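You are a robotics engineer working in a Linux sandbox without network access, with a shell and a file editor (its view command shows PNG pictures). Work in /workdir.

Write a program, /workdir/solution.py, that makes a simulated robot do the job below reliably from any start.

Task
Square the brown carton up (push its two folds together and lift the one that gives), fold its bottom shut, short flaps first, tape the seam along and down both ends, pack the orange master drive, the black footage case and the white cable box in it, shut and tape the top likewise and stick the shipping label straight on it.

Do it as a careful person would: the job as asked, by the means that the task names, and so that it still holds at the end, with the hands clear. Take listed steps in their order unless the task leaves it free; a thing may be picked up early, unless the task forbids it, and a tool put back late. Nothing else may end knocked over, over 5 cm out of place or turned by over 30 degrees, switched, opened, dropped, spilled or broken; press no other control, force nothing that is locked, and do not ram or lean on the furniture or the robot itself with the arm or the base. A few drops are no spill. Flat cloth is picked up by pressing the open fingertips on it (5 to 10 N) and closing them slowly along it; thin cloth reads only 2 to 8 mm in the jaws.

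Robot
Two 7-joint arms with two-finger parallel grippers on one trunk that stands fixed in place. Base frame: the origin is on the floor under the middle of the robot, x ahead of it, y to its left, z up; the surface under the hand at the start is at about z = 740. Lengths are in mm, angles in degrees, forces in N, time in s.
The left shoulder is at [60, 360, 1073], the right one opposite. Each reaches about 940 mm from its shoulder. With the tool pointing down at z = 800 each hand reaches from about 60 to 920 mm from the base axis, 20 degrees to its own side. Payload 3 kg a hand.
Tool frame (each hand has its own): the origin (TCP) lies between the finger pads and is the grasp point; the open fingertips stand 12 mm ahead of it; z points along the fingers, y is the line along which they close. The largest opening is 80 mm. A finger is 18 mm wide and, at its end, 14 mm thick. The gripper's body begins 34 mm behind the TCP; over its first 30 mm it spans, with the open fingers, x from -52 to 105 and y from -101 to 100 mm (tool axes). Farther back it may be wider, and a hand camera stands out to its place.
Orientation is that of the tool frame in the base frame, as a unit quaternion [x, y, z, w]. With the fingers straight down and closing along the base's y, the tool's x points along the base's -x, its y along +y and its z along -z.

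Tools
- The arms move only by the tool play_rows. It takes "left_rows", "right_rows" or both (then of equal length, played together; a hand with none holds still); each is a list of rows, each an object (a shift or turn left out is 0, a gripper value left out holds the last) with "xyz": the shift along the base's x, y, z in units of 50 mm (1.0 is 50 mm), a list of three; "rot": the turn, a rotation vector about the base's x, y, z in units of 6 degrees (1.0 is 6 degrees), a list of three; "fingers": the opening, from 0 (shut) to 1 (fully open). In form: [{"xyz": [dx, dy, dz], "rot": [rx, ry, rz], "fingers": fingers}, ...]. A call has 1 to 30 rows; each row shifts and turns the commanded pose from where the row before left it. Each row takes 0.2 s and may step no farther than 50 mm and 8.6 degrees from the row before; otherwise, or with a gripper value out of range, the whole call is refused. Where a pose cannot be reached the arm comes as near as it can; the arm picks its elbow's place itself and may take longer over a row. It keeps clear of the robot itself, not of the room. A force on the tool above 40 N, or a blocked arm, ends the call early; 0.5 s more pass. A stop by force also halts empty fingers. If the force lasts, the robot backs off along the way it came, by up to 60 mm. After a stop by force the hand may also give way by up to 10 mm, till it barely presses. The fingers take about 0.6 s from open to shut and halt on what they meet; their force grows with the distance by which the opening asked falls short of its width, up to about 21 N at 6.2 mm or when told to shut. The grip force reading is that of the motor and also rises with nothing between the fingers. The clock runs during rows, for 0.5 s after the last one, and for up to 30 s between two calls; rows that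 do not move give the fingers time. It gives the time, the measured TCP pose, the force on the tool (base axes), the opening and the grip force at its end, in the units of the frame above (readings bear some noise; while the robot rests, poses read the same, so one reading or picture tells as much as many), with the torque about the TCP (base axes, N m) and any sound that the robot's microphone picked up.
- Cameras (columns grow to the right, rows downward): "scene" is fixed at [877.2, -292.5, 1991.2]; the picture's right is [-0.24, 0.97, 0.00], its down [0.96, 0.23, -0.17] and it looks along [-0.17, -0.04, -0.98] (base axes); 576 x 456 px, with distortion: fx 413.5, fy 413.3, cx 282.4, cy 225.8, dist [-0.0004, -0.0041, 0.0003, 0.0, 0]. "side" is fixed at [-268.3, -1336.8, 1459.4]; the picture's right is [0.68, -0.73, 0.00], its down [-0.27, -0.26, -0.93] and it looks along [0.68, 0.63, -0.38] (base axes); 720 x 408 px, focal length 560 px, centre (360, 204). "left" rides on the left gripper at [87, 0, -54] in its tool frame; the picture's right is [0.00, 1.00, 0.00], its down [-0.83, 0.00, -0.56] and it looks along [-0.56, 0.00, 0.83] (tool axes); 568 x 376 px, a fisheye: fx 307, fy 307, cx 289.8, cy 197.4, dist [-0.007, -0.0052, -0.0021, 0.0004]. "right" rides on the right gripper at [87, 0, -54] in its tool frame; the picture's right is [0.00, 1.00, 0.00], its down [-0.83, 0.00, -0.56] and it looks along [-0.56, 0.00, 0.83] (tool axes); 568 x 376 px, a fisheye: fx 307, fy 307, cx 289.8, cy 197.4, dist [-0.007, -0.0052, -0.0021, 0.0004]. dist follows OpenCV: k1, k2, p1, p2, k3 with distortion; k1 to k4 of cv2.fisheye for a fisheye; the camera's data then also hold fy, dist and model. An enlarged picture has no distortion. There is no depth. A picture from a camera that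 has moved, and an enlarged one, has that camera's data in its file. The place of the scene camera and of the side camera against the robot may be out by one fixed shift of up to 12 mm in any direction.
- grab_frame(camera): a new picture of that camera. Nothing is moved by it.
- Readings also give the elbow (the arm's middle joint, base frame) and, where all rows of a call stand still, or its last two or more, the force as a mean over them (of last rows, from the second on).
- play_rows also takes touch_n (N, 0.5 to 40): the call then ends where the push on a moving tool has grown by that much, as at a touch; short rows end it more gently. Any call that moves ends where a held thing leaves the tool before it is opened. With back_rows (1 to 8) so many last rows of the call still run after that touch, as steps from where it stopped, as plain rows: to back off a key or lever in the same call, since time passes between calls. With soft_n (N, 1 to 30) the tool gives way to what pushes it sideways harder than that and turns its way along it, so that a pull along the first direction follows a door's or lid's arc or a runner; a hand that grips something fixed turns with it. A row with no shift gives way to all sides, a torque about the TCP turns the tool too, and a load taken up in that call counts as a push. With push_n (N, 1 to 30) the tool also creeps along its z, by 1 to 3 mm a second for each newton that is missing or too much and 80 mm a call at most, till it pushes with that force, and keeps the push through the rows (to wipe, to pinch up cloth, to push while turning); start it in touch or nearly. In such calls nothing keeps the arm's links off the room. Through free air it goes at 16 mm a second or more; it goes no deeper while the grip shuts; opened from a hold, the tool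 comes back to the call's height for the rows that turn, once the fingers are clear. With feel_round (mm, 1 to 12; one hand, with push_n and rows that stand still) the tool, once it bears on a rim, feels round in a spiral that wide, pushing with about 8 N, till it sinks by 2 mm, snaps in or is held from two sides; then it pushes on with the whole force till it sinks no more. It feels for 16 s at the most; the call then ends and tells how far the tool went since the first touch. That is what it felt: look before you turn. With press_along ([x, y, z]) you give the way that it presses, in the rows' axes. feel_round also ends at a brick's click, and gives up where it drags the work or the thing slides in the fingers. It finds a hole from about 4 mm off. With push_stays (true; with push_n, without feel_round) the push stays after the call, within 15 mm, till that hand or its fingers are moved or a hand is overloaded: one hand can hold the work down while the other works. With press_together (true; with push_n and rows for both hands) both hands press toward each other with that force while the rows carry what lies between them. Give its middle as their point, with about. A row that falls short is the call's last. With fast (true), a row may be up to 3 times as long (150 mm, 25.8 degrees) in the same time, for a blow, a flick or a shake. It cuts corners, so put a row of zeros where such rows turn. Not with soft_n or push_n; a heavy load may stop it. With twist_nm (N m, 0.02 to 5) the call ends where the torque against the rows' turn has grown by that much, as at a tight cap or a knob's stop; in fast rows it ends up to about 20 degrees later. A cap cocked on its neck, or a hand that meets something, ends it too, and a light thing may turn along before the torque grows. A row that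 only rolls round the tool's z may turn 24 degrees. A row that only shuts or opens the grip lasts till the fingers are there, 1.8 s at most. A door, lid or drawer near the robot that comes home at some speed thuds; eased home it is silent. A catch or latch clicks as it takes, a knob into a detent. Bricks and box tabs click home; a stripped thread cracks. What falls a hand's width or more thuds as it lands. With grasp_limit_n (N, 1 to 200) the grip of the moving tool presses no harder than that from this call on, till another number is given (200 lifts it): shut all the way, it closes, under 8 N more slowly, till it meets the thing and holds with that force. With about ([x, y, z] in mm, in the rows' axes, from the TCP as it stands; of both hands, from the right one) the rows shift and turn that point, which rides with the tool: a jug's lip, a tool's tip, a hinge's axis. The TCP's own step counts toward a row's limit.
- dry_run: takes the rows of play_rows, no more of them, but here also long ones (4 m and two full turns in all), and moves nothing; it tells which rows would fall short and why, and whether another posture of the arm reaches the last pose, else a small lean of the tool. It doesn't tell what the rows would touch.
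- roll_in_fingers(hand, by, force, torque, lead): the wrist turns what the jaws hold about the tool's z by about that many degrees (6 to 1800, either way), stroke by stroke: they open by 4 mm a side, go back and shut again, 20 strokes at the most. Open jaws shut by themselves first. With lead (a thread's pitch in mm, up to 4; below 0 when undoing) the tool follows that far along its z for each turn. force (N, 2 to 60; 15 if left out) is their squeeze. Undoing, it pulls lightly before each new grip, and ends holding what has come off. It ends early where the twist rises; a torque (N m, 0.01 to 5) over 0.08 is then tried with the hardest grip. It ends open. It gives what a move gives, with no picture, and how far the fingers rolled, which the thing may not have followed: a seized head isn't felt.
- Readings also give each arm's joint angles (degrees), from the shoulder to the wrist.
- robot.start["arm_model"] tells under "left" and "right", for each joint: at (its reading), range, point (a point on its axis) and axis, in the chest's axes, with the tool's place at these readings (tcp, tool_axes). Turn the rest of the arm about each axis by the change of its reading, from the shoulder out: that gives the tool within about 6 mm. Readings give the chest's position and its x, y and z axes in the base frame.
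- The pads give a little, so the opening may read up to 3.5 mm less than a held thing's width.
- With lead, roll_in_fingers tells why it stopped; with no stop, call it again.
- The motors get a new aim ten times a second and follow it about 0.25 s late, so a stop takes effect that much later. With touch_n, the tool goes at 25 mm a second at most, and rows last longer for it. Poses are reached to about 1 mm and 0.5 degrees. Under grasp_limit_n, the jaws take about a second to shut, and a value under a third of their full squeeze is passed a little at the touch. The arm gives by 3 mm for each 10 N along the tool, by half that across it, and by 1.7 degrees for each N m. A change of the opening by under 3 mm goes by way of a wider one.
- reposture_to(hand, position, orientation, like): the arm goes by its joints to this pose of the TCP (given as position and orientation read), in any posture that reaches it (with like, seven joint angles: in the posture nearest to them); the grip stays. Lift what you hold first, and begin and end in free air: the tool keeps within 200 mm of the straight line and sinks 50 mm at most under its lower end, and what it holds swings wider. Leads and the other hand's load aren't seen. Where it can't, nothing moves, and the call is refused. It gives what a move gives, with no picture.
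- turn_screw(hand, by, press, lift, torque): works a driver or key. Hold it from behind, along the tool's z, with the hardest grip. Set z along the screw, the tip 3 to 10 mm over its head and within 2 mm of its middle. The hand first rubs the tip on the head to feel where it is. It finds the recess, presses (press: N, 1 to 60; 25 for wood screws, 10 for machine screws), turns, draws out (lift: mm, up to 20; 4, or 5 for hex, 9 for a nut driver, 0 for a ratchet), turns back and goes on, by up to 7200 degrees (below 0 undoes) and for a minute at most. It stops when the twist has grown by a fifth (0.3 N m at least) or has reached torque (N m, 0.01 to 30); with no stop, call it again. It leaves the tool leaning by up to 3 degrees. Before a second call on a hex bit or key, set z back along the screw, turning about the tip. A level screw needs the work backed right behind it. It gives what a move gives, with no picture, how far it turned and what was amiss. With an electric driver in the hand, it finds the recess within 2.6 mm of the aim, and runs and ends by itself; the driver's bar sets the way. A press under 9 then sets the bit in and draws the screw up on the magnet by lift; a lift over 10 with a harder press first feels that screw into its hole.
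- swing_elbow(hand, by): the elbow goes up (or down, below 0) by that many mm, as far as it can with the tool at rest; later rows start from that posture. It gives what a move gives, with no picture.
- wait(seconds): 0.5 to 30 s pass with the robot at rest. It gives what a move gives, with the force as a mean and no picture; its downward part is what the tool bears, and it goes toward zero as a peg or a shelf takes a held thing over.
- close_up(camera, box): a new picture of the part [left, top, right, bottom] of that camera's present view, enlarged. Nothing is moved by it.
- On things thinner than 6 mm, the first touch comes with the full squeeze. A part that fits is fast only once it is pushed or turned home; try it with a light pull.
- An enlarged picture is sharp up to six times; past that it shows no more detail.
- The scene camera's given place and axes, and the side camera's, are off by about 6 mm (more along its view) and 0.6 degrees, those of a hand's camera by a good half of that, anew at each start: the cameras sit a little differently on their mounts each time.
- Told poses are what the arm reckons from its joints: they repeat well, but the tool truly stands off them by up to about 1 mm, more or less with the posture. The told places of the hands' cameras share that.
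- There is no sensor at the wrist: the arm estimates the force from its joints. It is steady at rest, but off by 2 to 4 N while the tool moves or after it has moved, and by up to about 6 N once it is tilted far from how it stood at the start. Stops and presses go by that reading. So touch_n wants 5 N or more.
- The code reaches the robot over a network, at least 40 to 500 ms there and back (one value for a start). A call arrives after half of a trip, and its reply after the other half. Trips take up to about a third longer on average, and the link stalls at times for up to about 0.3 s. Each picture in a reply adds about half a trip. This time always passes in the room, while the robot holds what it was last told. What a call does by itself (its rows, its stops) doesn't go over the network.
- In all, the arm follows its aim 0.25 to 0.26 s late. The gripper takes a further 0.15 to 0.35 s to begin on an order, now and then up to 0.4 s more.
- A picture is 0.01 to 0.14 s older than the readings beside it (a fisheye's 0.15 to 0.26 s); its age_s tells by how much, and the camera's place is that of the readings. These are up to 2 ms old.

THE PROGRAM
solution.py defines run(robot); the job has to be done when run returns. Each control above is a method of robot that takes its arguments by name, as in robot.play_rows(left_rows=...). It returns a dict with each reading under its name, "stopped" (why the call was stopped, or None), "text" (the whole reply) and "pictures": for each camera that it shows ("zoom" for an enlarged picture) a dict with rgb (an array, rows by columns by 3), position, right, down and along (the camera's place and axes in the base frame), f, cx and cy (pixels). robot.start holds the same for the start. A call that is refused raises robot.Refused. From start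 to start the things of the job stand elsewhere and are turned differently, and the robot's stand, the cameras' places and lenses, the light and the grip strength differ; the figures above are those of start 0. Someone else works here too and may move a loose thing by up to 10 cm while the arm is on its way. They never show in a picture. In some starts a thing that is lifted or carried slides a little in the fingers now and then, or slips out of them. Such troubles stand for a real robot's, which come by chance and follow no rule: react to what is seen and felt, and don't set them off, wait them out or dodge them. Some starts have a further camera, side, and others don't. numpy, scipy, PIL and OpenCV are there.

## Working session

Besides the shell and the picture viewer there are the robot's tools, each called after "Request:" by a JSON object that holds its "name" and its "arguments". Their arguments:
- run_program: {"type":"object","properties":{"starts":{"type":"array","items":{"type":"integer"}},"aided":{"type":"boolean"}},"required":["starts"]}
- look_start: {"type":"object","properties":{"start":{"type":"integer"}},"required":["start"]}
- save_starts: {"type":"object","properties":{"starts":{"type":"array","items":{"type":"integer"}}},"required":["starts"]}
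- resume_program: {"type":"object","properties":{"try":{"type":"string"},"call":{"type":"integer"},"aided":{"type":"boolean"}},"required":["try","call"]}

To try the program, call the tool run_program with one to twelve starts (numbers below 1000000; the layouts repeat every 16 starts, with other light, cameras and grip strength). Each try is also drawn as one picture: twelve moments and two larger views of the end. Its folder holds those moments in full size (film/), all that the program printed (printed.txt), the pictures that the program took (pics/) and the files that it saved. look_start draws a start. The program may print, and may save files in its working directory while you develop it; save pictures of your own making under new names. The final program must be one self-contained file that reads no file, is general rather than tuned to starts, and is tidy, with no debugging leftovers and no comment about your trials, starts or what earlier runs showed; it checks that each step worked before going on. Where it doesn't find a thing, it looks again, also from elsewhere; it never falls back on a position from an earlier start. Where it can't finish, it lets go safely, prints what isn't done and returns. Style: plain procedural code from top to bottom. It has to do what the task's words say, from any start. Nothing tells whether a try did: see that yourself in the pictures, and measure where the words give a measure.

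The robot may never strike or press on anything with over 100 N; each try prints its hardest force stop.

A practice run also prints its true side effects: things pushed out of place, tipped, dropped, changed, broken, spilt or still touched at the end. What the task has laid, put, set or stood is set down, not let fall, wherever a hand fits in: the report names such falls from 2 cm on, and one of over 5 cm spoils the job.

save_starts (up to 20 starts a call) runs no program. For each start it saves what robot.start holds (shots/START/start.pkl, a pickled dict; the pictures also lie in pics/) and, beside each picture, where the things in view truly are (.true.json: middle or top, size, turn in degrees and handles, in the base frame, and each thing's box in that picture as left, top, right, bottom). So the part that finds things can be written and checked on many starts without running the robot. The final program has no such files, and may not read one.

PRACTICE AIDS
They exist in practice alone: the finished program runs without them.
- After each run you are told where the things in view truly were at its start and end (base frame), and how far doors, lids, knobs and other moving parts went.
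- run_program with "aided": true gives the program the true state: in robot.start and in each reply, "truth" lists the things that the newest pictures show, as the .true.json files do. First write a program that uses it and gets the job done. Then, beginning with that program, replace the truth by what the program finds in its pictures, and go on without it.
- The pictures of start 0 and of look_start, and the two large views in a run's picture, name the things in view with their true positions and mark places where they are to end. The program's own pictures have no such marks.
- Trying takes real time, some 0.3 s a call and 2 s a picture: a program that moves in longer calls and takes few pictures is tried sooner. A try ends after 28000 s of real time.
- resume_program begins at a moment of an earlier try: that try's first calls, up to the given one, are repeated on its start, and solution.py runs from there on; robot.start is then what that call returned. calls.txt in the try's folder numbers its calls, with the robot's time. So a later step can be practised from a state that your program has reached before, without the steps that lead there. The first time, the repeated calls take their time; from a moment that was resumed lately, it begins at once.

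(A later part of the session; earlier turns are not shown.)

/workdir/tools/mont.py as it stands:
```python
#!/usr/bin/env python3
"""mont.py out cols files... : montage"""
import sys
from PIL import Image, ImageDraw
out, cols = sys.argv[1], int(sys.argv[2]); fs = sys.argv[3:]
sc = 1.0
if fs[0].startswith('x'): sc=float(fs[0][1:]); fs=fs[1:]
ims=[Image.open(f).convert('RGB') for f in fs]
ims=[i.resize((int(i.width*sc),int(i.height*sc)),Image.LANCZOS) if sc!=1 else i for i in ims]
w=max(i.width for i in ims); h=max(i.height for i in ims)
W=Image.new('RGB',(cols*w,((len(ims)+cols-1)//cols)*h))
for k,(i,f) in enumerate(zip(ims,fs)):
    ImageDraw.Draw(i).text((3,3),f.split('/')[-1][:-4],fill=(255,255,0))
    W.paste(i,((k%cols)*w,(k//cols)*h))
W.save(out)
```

```bash
cd /workdir && cat src/e_carton.py
```

```text
# ---------------------------------------------------------------- squaring the carton up

def work_spot():
    """Where on the mat both arms reach the carton well, its seam pointing at the right shoulder."""
    x, y = state['mat'][:2]
    x, y = np.clip(595, x - 85, x + 70), np.clip(-270, y - 20, y + 25)
    return vec(x, y, np.degrees(np.arctan2(y - SHOULDER['right'][1], x - SHOULDER['right'][0])))


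def lengthwise():
    """The carton's spot with x along its long walls, away from the robot."""
    return vec(*state['carton'][:2], wrap(state['carton'][2], 180))


def crosswise():
    """The carton's spot with x along its short walls, away from the robot."""
    return vec(*state['carton'][:2], wrap(state['carton'][2] + 90, 180))


def by_tips(position, rotation):
    """The pose that has the fingertips at the position."""
    return position - 12 * rotation[:, 2], rotation


def check_undisturbed(spot, radius):
    """Raises if, since the last overview, mat has come bare near the spot: something has been moved."""
    before, now = (rectify(view, tone(view, 'green'), at(spot, MAT * Z), X, Y, radius, 4)[0]
                   for view in (state['overview'], overview()))
    greens = [np.nanpercentile(image, 90) for image in (before, now)]
    bared = cv2.erode(((before < greens[0] - 0.4) & (now > greens[1] - 0.12)).astype(np.uint8), np.ones((2, 2)))
    dbg('bared', bared.sum(), np.multiply(greens, 100))  #D
    require(bared.sum() < 25, 'something was moved meanwhile')


def flat_route():
    """Spots on the flat carton's way to where both hands have room at its folds: first off its neighbours, then round."""
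    def room(spot):
        hands = fold_hands(spot + (0, 0, 90), 1.6, -7)
        points = np.vstack([hand_points(hands['left'], 0), hand_points(hands['right'], 20), rim_points(spot, *FLAT_SIZE)])
        return min(clearance(points, fixtures()), 5), min(clearance(points, item_blocks()), 6)

    start, mat = state['carton'], state['mat']
    offset = np.r_[within(mat, (*start[:2], 0))[:2] + 20, start[2] + 90 - mat[2]]
    if np.all(np.abs(offset) < (40, 35, 6)) and min(room(start)) > 2:
        return [start]
    end = max((vec(*at(mat, (x, y, 0))[:2], mat[2] - 90) for x in (-25, -40, -10) for y in (-15, -25, -5, -35)), key=room)
    if np.all(np.abs(end - start) < 4):
        return [start]
    middle = vec((start[0] + end[0]) / 2, mat[1] - 14 if abs(end[2] - start[2]) > 10 else end[1], start[2])
    return [start, *np.linspace(middle, end, 9)]


def drag_flat_carton(route):
    """Presses the flat carton with both hands and slides it along the route."""
    line = rot(Z, -(route[0][2] + route[-1][2]) / 2) @ Y

    def hands(spot, heights):
        yaw = (spot[2] - (route[0][2] + route[-1][2]) / 2) / 2
        return {hand: by_tips(at(spot, 105 * s * line + heights[hand] * Z), rot(Z, yaw) @ rot(X, -12 * s) @ rot(Z, -90 * s) @ DOWN)
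                for hand, s in SIDE.items()}

    heights = dict.fromkeys(SIDE, MAT + 22)
    move(gate(*SIDE), raised(hands(route[0], heights), 200), raised(hands(route[0], heights), 30), grip=20)
    check_undisturbed(route[0], 280)
    move(hands(route[0], heights), step=10)
    for hand in SIDE:
        require(touch(hand, -22 * Z), 'the flat carton was not felt')
        heights[hand] = measured(hand)[0][2] - 14
    move(*(hands(spot, heights) for spot in route), step=12)
    note('dragged')  #D
    move(raised(hands(route[-1], heights), 200))


def fold_hands(spot, angle, squeeze, slide=0, tip=1.6, lean=8, press=0):
    """The hands on the two folds, with the lower short wall raised to the angle and the lower long wall to tip."""
    hinge = vec(-25, HALF_SHORT - HALF_LONG + slide, MAT)
    left = hinge + 2 * HALF_LONG * vec(0, cos(tip), sin(tip)) + (0, -squeeze, -2.6)
    right = hinge + (2 * HALF_SHORT - press) * vec(0, -cos(angle), sin(angle)) + (0, squeeze, 4.2)
    stop, hook = rot(X, -lean) @ rot(Z, -90) @ DOWN, rot(X, 10.4 + tip) @ DOWN
    return {'left': pose_at(spot, left - stop @ (-9, 0, 11), stop),
            'right': pose_at(spot, right - hook @ (0, -10, 8), hook)}


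def open_carton():
    """Pushes the two folds together, lifts the one that gives, and bends the corners past square so that they stay."""
    spot, lifts = crosswise(), dict.fromkeys(SIDE, 0.0)
    slide = state['mat'][1] - 110 - spot[1]

    def hands(*arguments, **named):
        return {hand: moved(pose, lifts[hand] * Z) for hand, pose in fold_hands(spot, *arguments, **named).items()}

    beside = hands(1.6, -7)
    move(gate(*SIDE), raised(beside, 200), raised(beside, 40), grip={'left': 0, 'right': 20})
    check_undisturbed(state['carton'], 280)
    move(raised(beside, 5), step=10)
    for hand, gap in (('left', 1.3), ('right', 0.6)):
        touch(hand, -9 * Z, step=0.6, push=5)
        lifts[hand] = np.clip(measured(hand)[0][2] - beside[hand][0][2], -2.5, 1) + gap
    note(f'touched {fm(list(lifts.values()), 1)}')  #D
    move(hands(1.6, -7), hands(1.6, 0), hands(2, 8), step=1.5)
    note('pushed')  #D
    move(*(hands(*stage) for stage in ((4, 8), (6, 7), (10, 5), (16, 3), (25, 1.5), (40, 0.5, 0, 2), (55, 0.5, 0, 2.6))), step=5)
    note('55')  #D
    free = force('right')[2]
    stages = ((56, 3, 12), (62, 6, 25), (72, 10, 36), (82, 12, 44), (88, 12, 46))
    move(*(hands(angle, 0.5, slide, tip, lean) for angle, tip, lean in stages), step=7, turn=3)
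    move(hands(88, 0.5, slide, 12, 46, 2), hands(88, 0.5, slide, 8, 42, 2), hands(88, 0.5, slide, 8, 42, 2), step=4)
    note('88')  #D
    upright = force('right')[2] - free > 3
    shift('left', 15 * Y, step=3)
    shift('left', vec(-40, 60, 200))
    require(upright, 'the carton did not open')
    bends = ((95, 1), (108, 0.5), (120, 0), (130, 0), (115, 0), (100, 0), (85, 0), (100, 0), (115, 0), (130, 0))
    returns = [(angle, -1) for angle in range(118, 60, -12)]
    go('right', *(hands(angle, 0, slide, 0, press=press)['right'] for angle, press in bends), step=7)
    note('130')  #D
    go('right', *(hands(angle, 0, slide, 0, press=press)['right'] for angle, press in returns), step=8)
    shift('right', vec(0, -30, 10), step=5)
    shift('right', 120 * Z)
    state['carton'] = vec(*at(spot, (0, HALF_SHORT + slide, 0))[:2], state['carton'][2])


def square_up():
    for _ in range(4):
        survey()
        state['carton'] = find_flat_carton()
        route = flat_route()
        fold = (*at(route[-1], (-FLAT_SIZE[0] / 2 - 14, -25, 0))[:2], route[-1][2])
        if make_room([(spot, *FLAT_SIZE, MAT + 13) for spot in route[1:]] + [(fold, 26, 30, MAT + 13)]):
            continue
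        if len(route) == 1:
            open_carton()
            return
        drag_flat_carton(route)
    raise Unfinished('the flat carton could not be laid ready')


# ---------------------------------------------------------------- turning the carton

def roll(start, end, half_gap, heights, pitch, hold):
    """Squeezes the carton between both hands and turns it a quarter forward while it goes from spot to spot.

    heights are those of the walls' middle before, during and after; hold is where the hands bear on the walls.
    """
    def hands(part, height, gap):
        turn = rot(Y, 90 * part)
        return {hand: pose_at(start + (end - start) * part, height * Z + turn @ (hold + s * (half_gap + CARD + 14.7 + gap) * Y),
                              turn @ rot(Y, pitch) @ rot(X, -65 * s) @ rot(Z, 90 * s) @ DOWN) for hand, s in SIDE.items()}

    before, during, after = heights
    if measured('left')[0][1] > 600:
        outside = hands(0, 1060, 120)
        move(gate(*SIDE), step=49, grip=80)
        reposture('left', outside['left'], (25, 35, 10, 100, 90, 45, 5))
        reposture('right', outside['right'], (-12, 30, -17, 110, 60, 92, -10))
    move(hands(0, before + 60, 45), hands(0, before, 35), hands(0, before, 10), step=25)
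    free = force('left') - force('right')
    note('beside', q=True)  #D
    move(hands(0, before, -3.5), step=3)
    note('squeezed')  #D
    move(hands(0, before + 25, -3.5), hands(0.25, during, -3.5), hands(0.5, during, -3.5), hands(0.75, during, -3.5),
         hands(1, after + 25, -3.5), hands(1, after + 6, -3.5), step=12, turn=4)
    note('rolled', q=True)  #D
    held = (force('left') - force('right') - free)[1] > 4
    move(hands(1, after, -3.5), hands(1, after, 8), step=3)
    move(hands(1, after + 5, 35), hands(0.5, after + 60, 50), step=20)
    state['carton'] = vec(*end[:2], state['carton'][2] + end[2] - start[2])
    require(held, 'the carton slipped from between the hands')


def leave_sideways():
    """Takes both hands from the carton's sides up past its flaps."""
    move({hand: (vec(*state['aim'][hand][0][:2], 1050) + (-90, 50 * s, 0), state['aim'][hand][1]) for hand, s in SIDE.items()},
         may_stop=True)


def stand_bottom_up():
    angle, = find_carton(lying_shape, 70)
    require(angle > 50, 'the carton fell flat again')
    start = vec(*at(state['carton'], (HALF_SHORT * cos(angle), 0, 0))[:2], crosswise()[2])
    roll(start, work_spot(), HALF_LONG, (ON_LONG_WALL - 2, 930, ON_FLAPS), -45, 30 * Z)
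    leave_sideways()


def turn_over():
    find_carton(standing_shape(ON_FLAPS, 90, 90), 0)
    roll(lengthwise(), work_spot() + (25, 0, 0), HALF_SHORT, (ON_FLAPS, 945, ON_SHORT_WALL), -45, 0 * Z)
    roll(lengthwise(), work_spot(), HALF_SHORT, (ON_SHORT_WALL, 895, ON_BOTTOM), -80, -30 * X)
    leave_sideways()


def slide_carton(middle, target):
    """Pinches an upright long flap and leads the carton to the target spot."""
    start = vec(*state['carton'][:2], wrap(state['carton'][2] + 35, 180) - 35)
    edge = middle + LONG_CREASE + FLAP

    def pinch(spot, height):
        return pose_at(spot, (0, -HALF_SHORT - CARD / 2, edge + height), DOWN)

    move(gate('right'), {'right': pinch(start, 60)}, step=49, grip=50)
    go('right', pinch(start, -20), step=15)
    fingers(0, 'right')
    note('pinched', 'r')  #D
    require(1 < opening('right') < 8, 'the flap is not between the fingers')
    go('right', *(pinch(spot, -19) for spot in np.linspace(start, target, 9)), step=12, turn=5)
    note('slid', 'r')  #D
    fingers(50, 'right')
    go('right', pinch(target, 60))
    state['carton'] = np.array(target)


# ---------------------------------------------------------------- folding

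def flap_point(side, half, crease, angle, radius, gap):
    """A point off the outer face of a flap that is folded in by the angle, and that face's normal."""
    normal = vec(0, side * cos(angle), sin(angle))
    return vec(0, side * (half - radius * sin(angle)), crease + radius * cos(angle)) + normal * (CARD + gap), normal


def fold_short_flaps(middle, pinch, times):
    """Folds both short flaps in at once, and on past level by closing the fingers, so that they stay down."""
    spot = crosswise()

    def hands(angle, radius, gap=-2):
        poses = {}
        for hand, s in SIDE.items():
            rotation = rot(X, -15 * s) @ DOWN
            point, normal = flap_point(s, HALF_LONG, middle + SHORT_CREASE, angle, radius, gap)
            corner = min((rotation @ (0, -s * y, 12) for y in (40, 54)), key=normal.dot)
            poses[hand] = pose_at(spot, point + 29 * X - corner, rotation)
        return poses

    move(gate(*SIDE), raised(hands(0, 62, 20), 90), step=49, grip=80)
    move(hands(0, 62, 15), step=20)
    move(*(hands(angle, 62) for angle in (0, 20, 40, 60, 74)), step=8)
    for _ in range(times):
        move(*(hands(angle, 50) for angle in (90, 110, 125)), step=8)
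        fingers(pinch, *SIDE)
        note('bent')  #D
        fingers(80, *SIDE)
        move(*(hands(angle, 50, 0) for angle in (110, 90, 72)), step=8)
    move(raised(hands(72, 50, 0), 110), step=20)


def fold_long_flaps(middle):
    """Folds both long flaps shut at once, a few times over to weaken their creases."""
    spot = lengthwise()

    def hands(angle, radius=62, gap=-3):
        poses = {}
        for hand, s in SIDE.items():
            rotation = rot(X, -30 * s) @ rot(Z, -90 * s) @ DOWN
            point, normal = flap_point(s, HALF_SHORT, middle + LONG_CREASE, angle, radius, gap)
            poses[hand] = pose_at(spot, *by_tips(point + normal * 9 * abs(normal @ rotation[:, 0]), rotation))
        return poses

    move(gate(*SIDE), raised(hands(0, gap=30), 90), step=49, grip=80)
    move(hands(0, gap=20), step=20)
    note('long', q=True)  #D
    move(hands(0, 65), hands(20, 65), step=5)
    note('20')  #D
    for _ in range(3):
        move(*(hands(angle) for angle in (40, 60, 75, 90)), step=7)
        note('90')  #D
        move(*(hands(angle, gap=0) for angle in (75, 60, 40)), step=10)
    move(raised(hands(20, gap=30), 60))


def fold_shut(middle, pinch, times):
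    spot = work_spot()
    find_carton(standing_shape(middle), 0)
    if abs(wrap(state['carton'][2] - spot[2] + 90, 180)) > 15:
        slide_carton(middle, spot - (0, 0, 90))
        find_carton(standing_shape(middle), 0)
    fold_short_flaps(middle, pinch, times)
    find_carton(standing_shape(middle, 88), 0)
    slide_carton(middle, spot)
    find_carton(standing_shape(middle, 88), 0)
    fold_long_flaps(middle)


def fold_bottom():
    fold_shut(ON_FLAPS, 20, 1)


def fold_top():
    fold_shut(ON_BOTTOM, 44, 6)
```

```bash
cd /workdir && cat src/f_tape.py src/g_pack.py src/h_label.py src/z_run.py src/dbg.py
```

```text
# ---------------------------------------------------------------- taping

def gun_rest():
    return pose_at(state['gun'], GUN_Z * Z, DOWN)


def gun_pose(spot, x, z, lean, y=0):
    """The right hand's pose that has the roller at (x, y, z) of the spot and the handle leaning toward the robot."""
    axes = rot(Y, -lean) @ np.column_stack([-Z, X, -Y])
    return pose_at(spot, vec(x, y, z) - axes @ ROLLER, axes @ DOWN)


def take_gun():
    move(gate('right'), {'right': moved(gun_rest(), 200 * Z)}, {'right': moved(gun_rest(), 50 * Z)}, grip=60)
    check_undisturbed(state['gun'], 160)
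    go('right', gun_rest(), step=12)
    fingers(0, 'right')
    note('gun', 'r')  #D
    require(17 < opening('right') < 27, 'the tape gun is not in the hand')
    state['held']['right'] = gun_rest()
    shift('right', 330 * Z, step=30)


def return_gun():
    reposture('right', moved(gun_rest(), 300 * Z), (-17, 19, -11, 121, 6, 40, -42))
    go('right', moved(gun_rest(), 15 * Z), step=30)
    touch('right', -15 * Z, step=1.5)
    fingers(60, 'right')
    del state['held']['right']
    shift('right', 200 * Z)


def tape_seam(middle):
    """Holds the long flaps shut with the left hand, and rolls tape up the far end, along the seam and down the near end."""
    find_carton(standing_shape(middle, 90, 55), 0)
    find_gun(overview())
    spot, top, end = lengthwise(), middle + LONG_CREASE + CARD / 2, HALF_LONG + CARD
    on_both = pose_at(spot, *by_tips(vec(-70, 0, top + 4.5), rot(Y, -30) @ DOWN))
    on_one = pose_at(spot, *by_tips(vec(0, 68, top + 6.4), rot(X, -45) @ rot(Z, -90) @ DOWN))

    def roller(*stages, **options):
        return go('right', *(gun_pose(spot, x, top + z, *rest) for x, z, *rest in stages), **options)

    move(gate('left'), {'left': moved(on_both, 130 * Z)}, step=49, grip=60)
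    go('left', moved(on_both, 70 * Z))
    go('left', moved(on_both, -6 * Z), step=6)
    note('held', 'l', q=True)  #D
    take_gun()
    roller((-30, 60, 0, -180), (50, 40, 0), (end + 10, 22, 0), (end + 28, 0, 0), (end + 24, -55, 0), step=25, turn=6)
    note('far', q=True)  #D
    state['heard'] = ''
    roller((end - 1, -55, 0), step=2)
    note('pressed')  #D
    roller((end - 1, -5, 0), (end, 6, 0), (end - 6, 11, 0), (end - 20, 11, 0), step=4)
    note('corner')  #D
    roller((10, 11, 10), step=6)
    note('mid')  #D
    go('left', moved(on_both, 40 * Z), moved(on_both, rot(Z, spot[2]) @ (-20, 90, 50)), moved(on_one, 25 * Z), step=25)
    go('left', moved(on_one, -4 * Z), step=3)
    note('side')  #D
    roller((-50, 11, 30), (8 - end, 11, 55), step=6, turn=3)
    note('near', q=True)  #D
    roller((1 - end, 9, 57), (-end - 1, 4, 60), (-end - 1.5, -4, 60), (-end - 1.5, -58, 60), step=4)
    note('down')  #D
    roller((-end - 8, -58, 50), (-end - 8, -58, 35), step=5, turn=2)
    note('cut')  #D
    roller((-end - 50, -58, 35), step=6)
    roller((-end - 55, 40, 28), (-100, 30, 0, -220), step=30, turn=6)
    laid, cut = state['heard'].count('rip'), 'snap' in state['heard']
    dbg('rips', laid, cut)  #D
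    shift('left', vec(0, 40, 100))
    return_gun()
    require(laid >= 12 and cut, 'the tape did not run')


def tape_bottom():
    tape_seam(ON_FLAPS)


def tape_top():
    tape_seam(ON_BOTTOM)


# ---------------------------------------------------------------- packing

def item_grasp(name, spot, blocks):
    """The better of the two grasps across an item's width, and the room that it leaves the hand."""
    _, width, height = ITEMS[name]['size']
    options = []
    for yaw in wrap(spot[2] + 60, 180) - 60 + np.array([0, 180, -180]):
        if -165 < yaw < 65:
            pose = pose_at((*spot[:2], yaw), (12, 0, ground(spot) + height - 1), DOWN)
            options.append((min(clearance(hand_points(pose, width + 18), blocks), 15), pose))
    return max(options, key=lambda option: option[0])


def drag_item(name, keep_off):
    """Presses on an item with the shut fingers and slides it to the nearest place where there is room to grasp it."""
    start, (length, width, height) = state['items'][name], ITEMS[name]['size']
    blocks = obstacles(name) + [block for block in keep_off if block[3] > LABEL_Z]

    def press(spot, yaw, lean):
        return by_tips(at(spot, (ground(spot) + height + 9 * abs(sin(lean))) * Z), rot(Z, yaw) @ rot(Y, lean) @ DOWN)

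    def room(end):
        way = np.linspace(start, end, 5)[1:]
        if ground(end) > ground(start) + 1 or not on_table(rim_points(end, length, width) - 15 * X).all():
            return -99
        return min(item_grasp(name, end, blocks)[0], clearance(rim_points(end, length, width), keep_off + blocks) - 5,
                   *(clearance(rim_points(spot, length, width), blocks) + 10 for spot in way), 15)

    ends = [start + (distance * cos(angle), distance * sin(angle), 0) for distance in range(25, 180, 15) for angle in range(0, 360, 20)]
    end = max(ends, key=room)
    yaw, lean = max(((yaw, lean) for lean in (0, -12, 20, 35) for yaw in (0, -30, 30, -60, -90, 60, -120, -150)),
                    key=lambda how: min(15, *(clearance(hand_points(press(spot, *how), 0), blocks) for spot in np.linspace(start, end, 3))))
    dbg('drag', name, start, end, round(room(end)), yaw, lean)  #D
    move(gate('left'), {'left': moved(press(start, yaw, lean), 200 * Z)}, {'left': moved(press(start, yaw, lean), 70 * Z)}, grip=0)
    check_item(name)
    go('left', moved(press(start, yaw, lean), 7 * Z), step=12)
    require(touch('left', -14 * Z, step=0.8, push=5), f'the {name} was not felt')
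    level = (measured('left')[0][2] - press(start, yaw, lean)[0][2] - 1.5) * Z
    go('left', *(moved(press(spot, yaw, lean), level) for spot in np.linspace(start, end, 5)), step=8)
    note('dragged', 'l')  #D
    shift('left', 200 * Z)
    state['items'][name] = end


def make_room(keep_off, grasped=None):
    """Slides aside one item that lies on the blocks, or the one to be grasped if it is hemmed in. Tells if it did."""
    for name, spot in state['items'].items():
        in_the_way = clearance(rim_points(spot, *ITEMS[name]['size'][:2]), keep_off) < 3
        if in_the_way or name == grasped and item_grasp(name, spot, obstacles(name) + keep_off)[0] < 4:
            drag_item(name, keep_off)
            return True
    return False


def check_item(name):
    """Raises unless the left hand's camera shows the item where it was found."""
    spot = state['items'][name]
    view = hand_view('left')
    seen, contrast = search_item(name, view, at(spot, ground(spot) * Z), 60)
    seen = fit_item(name, view, seen, ground(spot))[0]
    dbg('hand sees', seen - spot, round(contrast, 2))  #D
    require(contrast > 0.1 and np.linalg.norm(seen[:2] - spot[:2]) < 12 and abs(wrap(seen[2] - spot[2], 180)) < 8,
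            f'the {name} was moved meanwhile')


def carton_block(spot):
    return spot, 2 * (HALF_LONG + CARD), 2 * (HALF_SHORT + CARD), ON_BOTTOM + LONG_CREASE + FLAP


def packing_spot():
    """A spot on the mat that is within the left hand's reach and as clear of the other things as can be."""
    def merit(spot):
        room = min(clearance(rim_points(step, *carton_block(step)[1:3]), obstacles()) for step in np.linspace(work_spot(), spot, 3))
        return min(room, 70) - 3 * max(np.linalg.norm(spot[:2] - SHOULDER['left']) - 735, 0) - np.linalg.norm(spot - work_spot()) / 20

    return max((vec(*at(state['mat'], (x, y, 0))[:2], 30) for x in range(-75, 70, 15) for y in range(-30, 120, 15)), key=merit)


def inside_pose(spot, x, z, tilt=0):
    """The left hand in the open carton, its fingers closing along the long walls and pointing ahead by the tilt."""
    return pose_at(spot, (x, -29, z), rot(Y, -tilt) @ rot(Z, -90) @ DOWN)


def pack_item(name, x, tilt):
    """Sets an item on the carton's floor. The hand fills the carton, so it reaches the ends only when tilted."""
    _, width, height = ITEMS[name]['size']
    for _ in range(3):
        find_carton(standing_shape(ON_BOTTOM), 0)
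        view = overview()
        for other in state['items']:
            find_item(other, view)
        if not make_room([carton_block(state['carton'])], name):
            break
    spot = lengthwise()
    grasp = item_grasp(name, state['items'][name], obstacles(name) + [carton_block(spot)])[1]
    above = (vec(*grasp[0][:2], CARRY_Z), grasp[1])
    move(gate('left'), {'left': above}, {'left': moved(grasp, 80 * Z)}, grip=width + 18)
    check_item(name)
    go('left', grasp, step=12)
    fingers(0, 'left')
    note('item', 'l')  #D
    require(abs(opening('left') - width + 2) < 5, f'the {name} is not in the hand')
    state['held']['left'] = grasp
    floor = MAT + (2 * CARD if tilt else CARD)
    level = floor + width / 2 * abs(sin(tilt)) + (height - 1) * cos(tilt)
    go('left', above, inside_pose(spot, x, CARRY_Z, tilt), step=30, turn=6)
    note('over', 'l', q=True)  #D
    go('left', inside_pose(spot, x, level + 10, tilt), step=8)
    note('low', 'l', q=True)  #D
    touch('left', -12 * Z, step=1)
    note('down', 'l')  #D
    fingers(width + 9, 'left')
    del state['held']['left'], state['items'][name]
    go('left', inside_pose(spot, x, level + 30, tilt), step=5)
    hand_view('left'); note('released', 'l')  #D
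    go('left', inside_pose(spot, x, CARRY_Z, tilt), step=12)


def pack_drive():
    find_carton(standing_shape(ON_BOTTOM), 0)
    target = packing_spot()
    if np.abs(lengthwise() - target).max() > 15:
        slide_carton(ON_BOTTOM, target)
    pack_item('orange master drive', 39, 25)


def pack_case():
    pack_item('black footage case', -36, -22)


def part_items():
    """Opens the fingers between the two packed items, to make room for the third."""
    find_carton(standing_shape(ON_BOTTOM), 0)
    spot = lengthwise()
    move(gate('left'), {'left': inside_pose(spot, 0, CARRY_Z)}, step=49, grip=0)
    go('left', inside_pose(spot, 0, MAT + 55), step=12)
    go('left', inside_pose(spot, 0, MAT + 27), step=3)
    for width in (25, 50, 68):
        fingers(width, 'left')
    hand_view('left'); note('parted', 'l')  #D
    fingers(55, 'left')
    go('left', inside_pose(spot, 0, CARRY_Z), step=12)


def pack_cable_box():
    pack_item('white cable box', 0, 0)


# ---------------------------------------------------------------- labelling

def stick_label():
    find_carton(standing_shape(ON_BOTTOM, 90, 90), 0)


# ---------------------------------------------------------------- the job

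def look_round():
    park()
    find_mat()
    calibrate()
    park()
    find_mat()


STEPS = [
    ('look round', look_round),
    ('square the carton up', square_up),
    ('stand the carton bottom up', stand_bottom_up),
    ('fold the bottom shut', fold_bottom),
    ('tape the bottom', tape_bottom),
    ('turn the carton over', turn_over),
    ('pack the orange master drive', pack_drive),
    ('pack the black footage case', pack_case),
    ('make room in the carton', part_items),
    ('pack the white cable box', pack_cable_box),
    ('fold the top shut', fold_top),
    ('tape the top', tape_top),
    ('stick the label on', stick_label),
]


def run(robot):
    state.update(robot=robot, reply=robot.start, heard='', correction=np.zeros(6), items=dict.fromkeys(ITEMS), held={})
    state['aim'] = {hand: measured(hand) for hand in SIDE}
    for number, (name, step) in enumerate(STEPS):
        if not dbg_step(number, name): continue  #D
        try:
            step()
        except Exception:  #D
            return dbg_crash()  #D


# ================= development aids
import pickle, os, time
np.set_printoptions(precision=1, suppress=True, linewidth=220)
D = {'truth': {}, 'fresh': set(), 'base': 0, 'n': 0, 'fits': 0, 't0': time.time()}
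def fm(v, n=0): return ','.join(f'{x:.{n}f}' for x in v)
def dbg(*a):
    with open('log.txt', 'a') as f: print(*a, file=f)
def dbg_reply(control, r):
    D['n'] += 1
    if r.get('truth'):
        D['fresh'] = {t['name'] for t in r['truth']}
        for t in r['truth']: D['truth'][t['name']] = t
    extra = {k: v for k, v in r.items() if not k.startswith(('left_', 'right_', 'chest', 'left joints', 'right joints', 'stop')) and k not in ('text', 'time', 'truth', 'pictures') and not (k == 'heard' and not v.replace('rip', '').strip(', '))}
    if extra and control not in ('grab_frame', 'close_up'): dbg(f"   [{D['n']}] extra", str(extra)[:230])
    if r.get('stopped') and 'changed by as much' not in r['stopped']: dbg(f"   [{D['n']}] STOP", r['stopped'][:120])
def tstr():
    T = D['truth']
    s = ' '.join(''.join(w[0] for w in n.split()[2:4]) + f"{T[n]['now']:.0f}" for n in sorted(D['fresh']) if 'now' in T[n] and 'carton' in n and abs(T[n]['now']) > 2.5 and n.split()[2:] not in (['back', 'wall'], ['left', 'wall']))
    return s
def note(tag, hands='lr', q=False):
    r = state['reply']; out = f"[{D['n']}] {tag}"
    for h in hands:
        h = {'l': 'left', 'r': 'right'}[h]
        p, R = measured(h); e = Rotation.from_matrix(R @ state['aim'][h][1].T).magnitude() * 57.3; d = p - state['aim'][h][0]
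        out += f" |{h[0]} {fm(p)}" + (f" d{fm(d)}" if np.abs(d).max() > 1.5 else '') + (f" e{e:.1f}" if e > .8 else '') + f" F{fm(force(h))}" + (f" o{opening(h):.0f}" if 0.5 < opening(h) < 79 else '')
        if q: out += ' q' + fm(r[h + '_joint angles'])
    n = state['heard'].count('rip')
    dbg(out, tstr(), f'rip{n}' if n and 'right' in state['held'] else '')
def dbg_fit(view, shape, v, c):
    im = np.ascontiguousarray(view['rgb'][..., ::-1])
    for p in shape(*v[3:]): cv2.polylines(im, [(cv2.convexHull(project(view, at(v, p)).astype(np.float32)) * 16).astype(np.int32)], True, (255, 255, 0), 1, cv2.LINE_AA, 4)
    cv2.putText(im, f"{D['n']} {c:.2f}", (5, 25), 0, .8, (255, 0, 255), 2)
    cv2.imwrite(f"fit{D['n']:03d}.jpg", im); D['view'] = view
def true_carton():
    T = D['truth']; F = D['fresh']
    for a, b in (('brown carton', 'brown carton back wall'), ('brown carton left wall', 'brown carton right wall')):
        if a in F and b in F: return (np.array(T[a]['centre']) + T[b]['centre']) / 2
def dbg_carton(fit, c):
    t = true_carton(); T = D['truth']
    pickle.dump((D['view'], fit, {k: T[k] for k in D['fresh']}, state['mat']), open(f"carton{D['n']:03d}.pkl", 'wb'))
    s = f" err {fm(fit[:2] - t[:2], 1)} z{t[2]:.0f}" if t is not None else ''
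    if 'brown carton' in D['fresh']: s += f" yaw {T['brown carton']['yaw']}"
    for n in ITEMS:
        if n in D['fresh'] and n not in state['items']: s += f" {n[:2]}:{fm(within(fit, T[n]['centre']))}/{wrap(T[n]['yaw'] - fit[2], 180):.0f}"
    dbg(f"[{D['n']}] carton {fm(fit, 1)} c{c:.2f}" + s, tstr())
def dbg_step(number, name):
    if RESUME and not D.get('resumed'):
        if number < RESUME[1]: return False
        saved, n = pickle.load(open(f'/workdir/runs/{RESUME[0]}/state{number}.pkl', 'rb'))
        state.update(saved); D['n'] = n; D['resumed'] = True
    if number > LAST + 1: return False
    pickle.dump(({k: v for k, v in state.items() if k != 'robot'}, D['n']), open(f'state{number}.pkl', 'wb'))
    dbg(f"== {number} {name} [call {D['n']}] t={state['reply'].get('time')} real={time.time() - D['t0']:.0f}")
    return number <= LAST
def dbg_crash():
    import traceback, sys
    dbg('CRASH', repr(sys.exc_info()[1])[:200], ' < '.join(f'{f.name}:{f.lineno}' for f in traceback.extract_tb(sys.exc_info()[2])[::-1]))
    note('then', q=True); call('grab_frame', camera='side' if 'side' in state['robot'].start.get('pictures', {'side': 0}) else 'scene')
```

```bash
cd /workdir && cat runs/032_start2/log.txt | cut -c1-230; cat tools/log.sh tools/mock.py tools/kin.py
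```

```text
== 1 square the carton up [call 20] t=32.2 real=0
item orange master drive [483.3   7.3 -24. ] 1.07
item black footage case [451.3 129.9  12. ] 0.41
item white cable box [569.9 214.9 -12. ] 0.48
flat [ 580.8 -271.7  -90.1] [51.3  0.4]
bared 0 [27.1 26.8]
[33] touched 1.3,-0.5 |l 557,-48,758 F-0,1,0 |r 556,-476,762 F-0,2,2 o20  
[34] pushed |l 558,-57,758 d2,7,-2 F-2,18,3 |r 556,-467,765 d-0,-7,1 F-1,-14,-0 o22  
[36] 55 |l 557,-55,762 d1,2,-2 F1,7,-1 |r 556,-398,899 d-0,-2,2 F-0,-6,2 o21 rw56 
[39] 88 |l 556,-165,780 d1,-0,2 F1,3,-0 |r 556,-416,932 d1,-2,6 F-4,-0,14 o20 rw96 
[44] 130 |l 516,-90,979 F0,2,1 |r 555,-299,888 F0,-0,2 o20 rw133 
== 2 stand the carton bottom up [call 47] t=101.5 real=119
[51] carton 581.5,-295.6,-90.3,68.5 c0.30 yaw -90.0 
[55] beside |l 583,-178,860 F0,4,1 q18,48,28,96,128,30,-32 |r 580,-475,860 F-6,1,0 q-20,34,-14,117,75,87,-21 rw75 
[56] squeezed |l 582,-188,861 d1,4,1 F-1,11,4 |r 580,-465,862 d-0,-3,2 F-4,-4,4 rw89 
[57] rolled |l 603,-129,884 d1,3,-2 F-1,10,-0 q8,48,29,95,78,48,92 |r 647,-402,886 d-0,-4,-0 F0,-3,2 q-10,56,-14,71,52,117,80 rw90 
== 3 fold the bottom shut [call 60] t=140.8 real=156
[64] carton 597.0,-270.3,-80.5,0.4 c0.31 yaw -81.0 
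[69] bent |l 604,-150,902 d-2,-2,1 F2,-2,1 o20 |r 644,-381,901 d-1,3,0 F-2,6,2 o21 lb156 rb156 rw90 
[76] carton 598.2,-279.3,-80.3,7.1 c0.24 yaw -80.0 
[79] pinched |r 512,-294,996 F-1,-1,2 o3 lb88 rb88 rw89 
[80] slid |r 609,-355,997 F-1,-1,0 o3 lb88 rb88 rw88 
[85] carton 595.9,-271.4,9.9,-3.6 c0.22 yaw 10.0 
[87] long |l 574,-152,1002 F2,2,1 q6,32,42,103,-3,29,-39 |r 617,-393,1003 F0,3,1 q-24,12,13,114,27,68,-124 lb88 rb88 rw88 
[88] 20 |l 583,-196,1004 F1,8,-0 |r 610,-349,1005 d1,-4,0 F1,-6,-1 bb20 fb21 lb88 rb88 rw88 
[89] 90 |l 590,-242,949 d-0,0,3 F1,6,6 |r 602,-303,949 d1,-3,3 F0,-3,7 bb89 fb88 lb90 rb90 rw88 
[91] 90 |l 590,-243,948 d-1,0,2 F0,5,5 |r 602,-302,949 d1,-2,2 F-2,-2,7 bb90 fb89 lb90 rb90 rw88 
[93] 90 |l 590,-242,948 d-1,1,2 F0,6,4 |r 602,-303,948 d1,-3,2 F1,-1,7 bb90 fb89 lb90 rb90 rw88 
== 4 tape the bottom [call 95] t=229.3 real=263
[99] carton 589.7,-274.5,9.8,2.1 c0.28 yaw 10.0 
[104] held |l 514,-289,947 d-0,-1,6 F1,-0,10 o59 q-83,-68,117,70,33,56,58 bb90 fb90 lb90 rb90 rw88 
bared 0 [30.6 27.6]
[108] gun |r 568,-641,769 F-0,0,2 o22 bb90 fb90 lb90 rb90 
[111] far |l 514,-289,947 d-0,-2,5 F1,1,10 o60 q-83,-68,117,69,33,56,58 |r 770,-243,1057 F-4,5,0 o22 q-23,54,25,67,64,96,63 bb90 fb90 lb90 rb90 rw88 
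[112] pressed |l 514,-289,947 d-1,-1,5 F-1,1,10 o60 |r 747,-247,1058 d2,1,2 e2.0 F2,6,-3 o22 bb90 fb90 lb90 rb90 rw88 
[113] corner |l 513,-289,947 d-2,-2,5 F-1,0,9 o60 |r 727,-248,1127 d0,2,5 F0,5,7 o22 bb90 fb90 lb90 rb90 rip3
[114] mid |l 513,-289,947 d-2,-2,5 F-0,1,9 o60 |r 602,-270,1129 d-1,2,4 F-1,6,4 o22 bb90 fb90 lb90 rb90 rip6
[116] side |l 577,-199,947 d0,0,4 F-0,3,6 o60 |r 602,-270,1129 d-1,2,4 F-3,4,5 o22 bb90 fb90 lb90 rb90 rw88 rip6
[118] near |l 577,-199,947 d0,-0,4 F1,3,5 o60 q-103,-42,141,95,91,42,-96 |r 353,-313,1076 d1,3,1 F-2,5,2 o22 q-49,-11,18,152,58,116,-25 bb90 fb90 lb90 rb90 rw88 rip12
[119] down |l 577,-199,947 d0,0,4 F1,3,5 o60 |r 332,-317,997 d1,2,3 e3.3 F-5,3,14 o30 bb90 fb90 lb90 rb90 rw88 rip14
[120] cut |l 577,-199,947 d0,1,4 F1,4,5 o60 |r 389,-307,1047 d1,3,6 e5.6 F-7,4,19 o33 bb90 fb90 lb90 rb90 rw88 rip16
   [122] extra {'heard': 'rip, snap'}
rips 18 True
== 5 turn the carton over [call 128] t=325.7 real=514
[132] carton 587.7,-273.5,9.9,2.1 c0.27 yaw 10.0 
[136] beside |l 568,-162,880 F2,2,1 q43,37,1,106,151,38,-30 |r 607,-385,880 F-6,4,2 q-16,33,-7,115,72,85,-17 bb90 fb90 lb90 rb90 rw88 
[137] squeezed |l 571,-172,880 d0,3,0 F0,8,1 |r 606,-376,880 d1,-4,0 F-3,-3,1 bb90 fb90 lb90 rb90 rw88 
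[138] rolled |l 604,-168,874 d1,3,1 F-1,9,2 q25,49,12,88,90,55,93 |r 637,-372,874 d1,-4,0 F1,-3,3 q-9,54,-11,78,52,112,79 bb90 fb90 lb90 rb90 rw88 
[141] beside |l 572,-162,868 d1,2,0 F2,3,-0 q38,41,5,109,164,56,-76 |r 609,-387,868 F-7,2,-0 q-24,38,-1,115,80,91,-55 bb90 fb90 lb90 rb90 rw88 
[142] squeezed |l 574,-172,868 d-0,5,-0 F-1,9,3 |r 607,-378,869 d0,-5,2 F-4,-3,3 bb90 fb90 lb90 rb90 rw88 
[143] rolled |l 578,-168,832 d-1,4,-0 F-1,9,2 q13,52,34,95,95,26,45 |r 613,-372,833 d2,-3,1 F1,-1,1 q-12,44,-7,100,55,90,40 bb90 fb90 lb90 rb90 rw88 
== 6 pack the orange master drive [call 146] t=381.8 real=592
[150] carton 595.8,-270.8,8.9,-2.7 c0.32 yaw -171.0 
[153] pinched |r 609,-356,912 F1,1,1 o3 fb90 lb90 rb90 rw88 
[154] slid |r 564,-286,914 F1,-2,-0 o3 fb90 lb90 rb90 rw88 
[159] carton 520.6,-212.9,30.1,-3.2 c0.29 yaw -150.0 
item orange master drive [483.3   7.3 -24. ] 1.07
item black footage case [451.3 129.9  12. ] 0.41
item white cable box [567.  215.6 -12. ] 0.48
hand sees [ 2.2 -0.9  0.3] 1.18
[167] item |l 490,4,765 F1,1,1 o56 bb90 fb90 lb90 rb90 rw88 
[168] over |l 570,-218,982 F1,-0,-3 o56 q31,53,40,63,-57,79,14 fb90 lb90 rw88 
   [169] extra {'the left forearm leant on something, up to 42 N': '', 'hardest press of base, trunk or arm so far': '40 N'}
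   [169] STOP stopped in row 24 (left hand): the arm was blocked (forearm on something outside); the commanded pose is now the measure
CRASH Unfinished('stopped in row 24 (left hand): the arm was blocked (forearm on something outside); the commanded pose is now the measured one') require:106 < move:156 < go:162 < pack_item:1033 < pack_drive:1049 < run:1113
[169] then |l 571,-223,821 F2,0,-4 o56 q33,65,34,64,-63,66,21 |r 150,-740,1120 F-1,2,-0 o49 q-76,-30,-0,141,-0,69,-2 bb90 fb90 lb90 rb90 
#!/bin/bash
# log.sh [glob] [cols] [scale]: log of a run (newest by default) + montage of its fits
cd /workdir; d=$(ls -d runs/${1:-*} | sort -V | tail -1); echo $d; cut -c1-230 $d/log.txt 2>/dev/null
fs=$(ls $d/fit*.jpg 2>/dev/null); [ -n "$fs" ] && tools/mont.py pics/m.png ${2:-5} x${3:-0.6} $fs >/dev/null; date +%T
"""runs the steps on a kinematic stand-in: finds python errors and reach problems"""
import sys,os,pickle; sys.path.insert(0,'/workdir/tools')
import kin, layouts
os.makedirs('/tmp/mock',exist_ok=True); os.chdir('/tmp/mock')
exec(open('/workdir/solution.py').read())
class Robot:
    class Refused(Exception): pass
    def __init__(s):
        s.q={h:kin.A[h]['at'].copy() for h in SIDE}; s.c={h:kin.fk(h,s.q[h]) for h in SIDE}; s.o=dict.fromkeys(SIDE,80); s.t=0; s.start=s.reply(); s.said=set()
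    def reply(s):
        r={'stopped':None,'time':round(s.t)}
        for h in SIDE: r.update({h+'_position':s.c[h][0],h+'_orientation':Rotation.from_matrix(s.c[h][1]).as_quat(),h+'_wrist_force':[0,0,0],h+'_wrist_torque':[0,0,0],h+'_opening':s.o[h],h+'_joint angles':s.q[h]})
        return r
    def bad(s,h,what):
        f=sys._getframe()
        while f.f_code.co_name in('bad','play_rows','reposture_to','call','move','go','shift','touch','reposture','roller','fingers'): f=f.f_back
        k=(h,D['step'])
        if k not in s.said: s.said.add(k); print(f"   {D['step']} {f.f_code.co_name}:{f.f_lineno} {h} {what} at {fm(s.c[h][0])} q {fm(s.q[h])}")
    def play_rows(s,**k):
        for h in SIDE:
            for row in k.get(h+'_rows',[]):
                p,R=s.c[h]; assert np.linalg.norm(row['xyz'])<=1.0001 and np.linalg.norm(row['rot'])*6<=8.6
                s.c[h]=(p+np.array(row['xyz'])*50,Rotation.from_rotvec(np.array(row['rot'])*6,degrees=True).as_matrix()@R)
                if 'fingers' in row: s.o[h]=row['fingers']*80; assert 0<=row['fingers']<=1
                s.q[h],ok=kin.ik(h,*s.c[h],s.q[h],centre=0.15,it=8)
                if not ok: s.q[h],ok=kin.ik(h,*s.c[h],s.q[h],it=30)
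                if not ok: s.bad(h,'unreachable')
        s.t+=0.7+0.2*len(k.get('left_rows') or k['right_rows']); return s.reply()
    def reposture_to(s,hand,position,orientation,like):
        s.c[hand]=(np.array(position),Rotation.from_quat(orientation).as_matrix()); s.q[hand],ok=kin.ik(hand,*s.c[hand],like,it=100); s.t+=2
        if not ok: s.bad(hand,'no posture')
        return s.reply()
    def wait(s,seconds): return s.reply()
def require(c,t): pass
def nothing(*a,**k): pass
check_undisturbed=check_item=hand_view=find_gun=find_label=find_item=overview=nothing
def dbg(*a):
    if a[0] in('drag','spot') or VERBOSE: print('  ',*a)
def dbg_step(n,name): D['step']=n; return n in STEPSET or n==0
def survey(): park()
def find_flat_carton(): return state['carton']
_drag=drag_flat_carton
def drag_flat_carton(route): _drag(route); state['carton']=route[-1]; print('   flat drag')
def find_carton(shape,*v): park(); return v
def look_round():
    T=layouts.load(L); sp=lambda n,a:vec(*T[n]['centre'][:2],T[n]['yaw']+a); park()
    state['mat']=m=sp('green packing mat',90); state['label']=sp('shipping label',90)
    state['gun']=vec(*at(m,(-24,-371,0))[:2],11); c=sp('brown carton',0); state['carton']=vec(*at(c,(85,0,0))[:2],c[2])
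    for n in ITEMS: state['items'][n]=sp(n,90)
    print(L,'work',work_spot(),'pack',packing_spot(),round(np.linalg.norm(packing_spot()[:2]-SHOULDER['left'])))
STEPS[0]=('look',look_round)
VERBOSE='-v' in sys.argv
STEPSET=eval(sys.argv[2]) if len(sys.argv)>2 else range(99)
for L in eval(sys.argv[1]):
    r=Robot(); run(r)
print('sim time',round(r.t))
import numpy as np, pickle
from scipy.spatial.transform import Rotation as Rot
from scipy.optimize import least_squares
np.set_printoptions(precision=0, suppress=True, linewidth=200)
M=pickle.load(open('/workdir/shots/0/start.pkl','rb'))['arm_model']
X,Y,Z=np.eye(3); DOWN=np.diag([-1.,1,-1])
def V(*a): return np.array(a,float)
def unit(v): v=np.asarray(v,float); return v/np.linalg.norm(v)
def rot(a,deg):
    a=unit(a); t=np.radians(deg); K=np.array([[0,-a[2],a[1]],[a[2],0,-a[0]],[-a[1],a[0],0]])
    return np.eye(3)+np.sin(t)*K+(1-np.cos(t))*K@K
def frame(z,x):
    z=unit(z); x=np.asarray(x,float); x=unit(x-z*(x@z)); return np.column_stack([x,np.cross(z,x),z])
A={h:{k:np.array(v,float) for k,v in M[h].items()} for h in M}
def fk(h,q,full=False):
    m=A[h]; R=np.eye(3); t=V(0,0,1073); P=[];W=[]
    for i in range(7):
        P.append(R@m['point'][i]+t); W.append(R@m['axis'][i])
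        Ri=rot(m['axis'][i],q[i]-m['at'][i]); t=t+R@(m['point'][i]-Ri@m['point'][i]); R=R@Ri
    p=R@m['tcp']+t; Rt=R@m['tool_axes'].T
    return (p,Rt,np.array(P),np.array(W)) if full else (p,Rt)
def margin(h,q):
    r=A[h]['range']; return float(np.min(np.minimum(q-r[:,0],r[:,1]-q)))
def ik(h,p,R,q0,centre=0.0,it=60):
    q=np.array(q0,float); r=A[h]['range']; mid=r.mean(1); half=(r[:,1]-r[:,0])/2
    for k in range(it):
        pp,RR,P,W=fk(h,q,True)
        e=np.r_[(p-pp)/300,Rot.from_matrix(R@RR.T).as_rotvec()]
        if np.linalg.norm(e)<1e-4 and (k>it*0.6 or not centre): break
        J=np.vstack([np.cross(W,pp-P).T/300,W.T])
        Ji=J.T@np.linalg.inv(J@J.T+1e-4*np.eye(6)); d=Ji@e
        if centre and k<it*0.6: d+=(np.eye(7)-Ji@J)@(-centre*((q-mid)/half)**5-np.eye(7)[2]*np.radians(q[2])*0.15)
        d*=min(1,0.3/max(np.abs(d).max(),1e-9))
        q=np.clip(q+np.degrees(d),r[:,0],r[:,1])
    return q,np.linalg.norm(e)<3e-3
def solutions(h,p,R,n=30,seed=0):
    rs=np.random.RandomState(seed); r=A[h]['range']; out=[]
    for i in range(n):
        q,ok=ik(h,p,R,A[h]['at'] if i==0 else rs.uniform(r[:,0],r[:,1])*[.6,.7,.6,1,1,1,1],centre=0.5,it=100)
        if ok and all(np.abs(q-o).max()>25 for o in out): out.append(q)
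    return sorted(out,key=lambda q:-margin(h,q))
def follow(h,poses,q0,centre=0.15):
    """densely follow poses from q0; gives joint list at the poses and least margin (or None)"""
    q=np.array(q0,float); out=[]; worst=1e9; p0,R0=fk(h,q)
    for p,R in poses:
        w=Rot.from_matrix(R@R0.T).as_rotvec(); n=int(max(np.linalg.norm(p-p0)/25,np.linalg.norm(w)*57.3/6))+1
        for i in range(1,n+1):
            q,ok=ik(h,p0+(p-p0)*i/n,Rot.from_rotvec(w*i/n).as_matrix()@R0,q,centre=centre,it=12)
            if not ok: return out,None
            worst=min(worst,margin(h,q))
        out.append(q); p0,R0=p,R
    return out,worst
```

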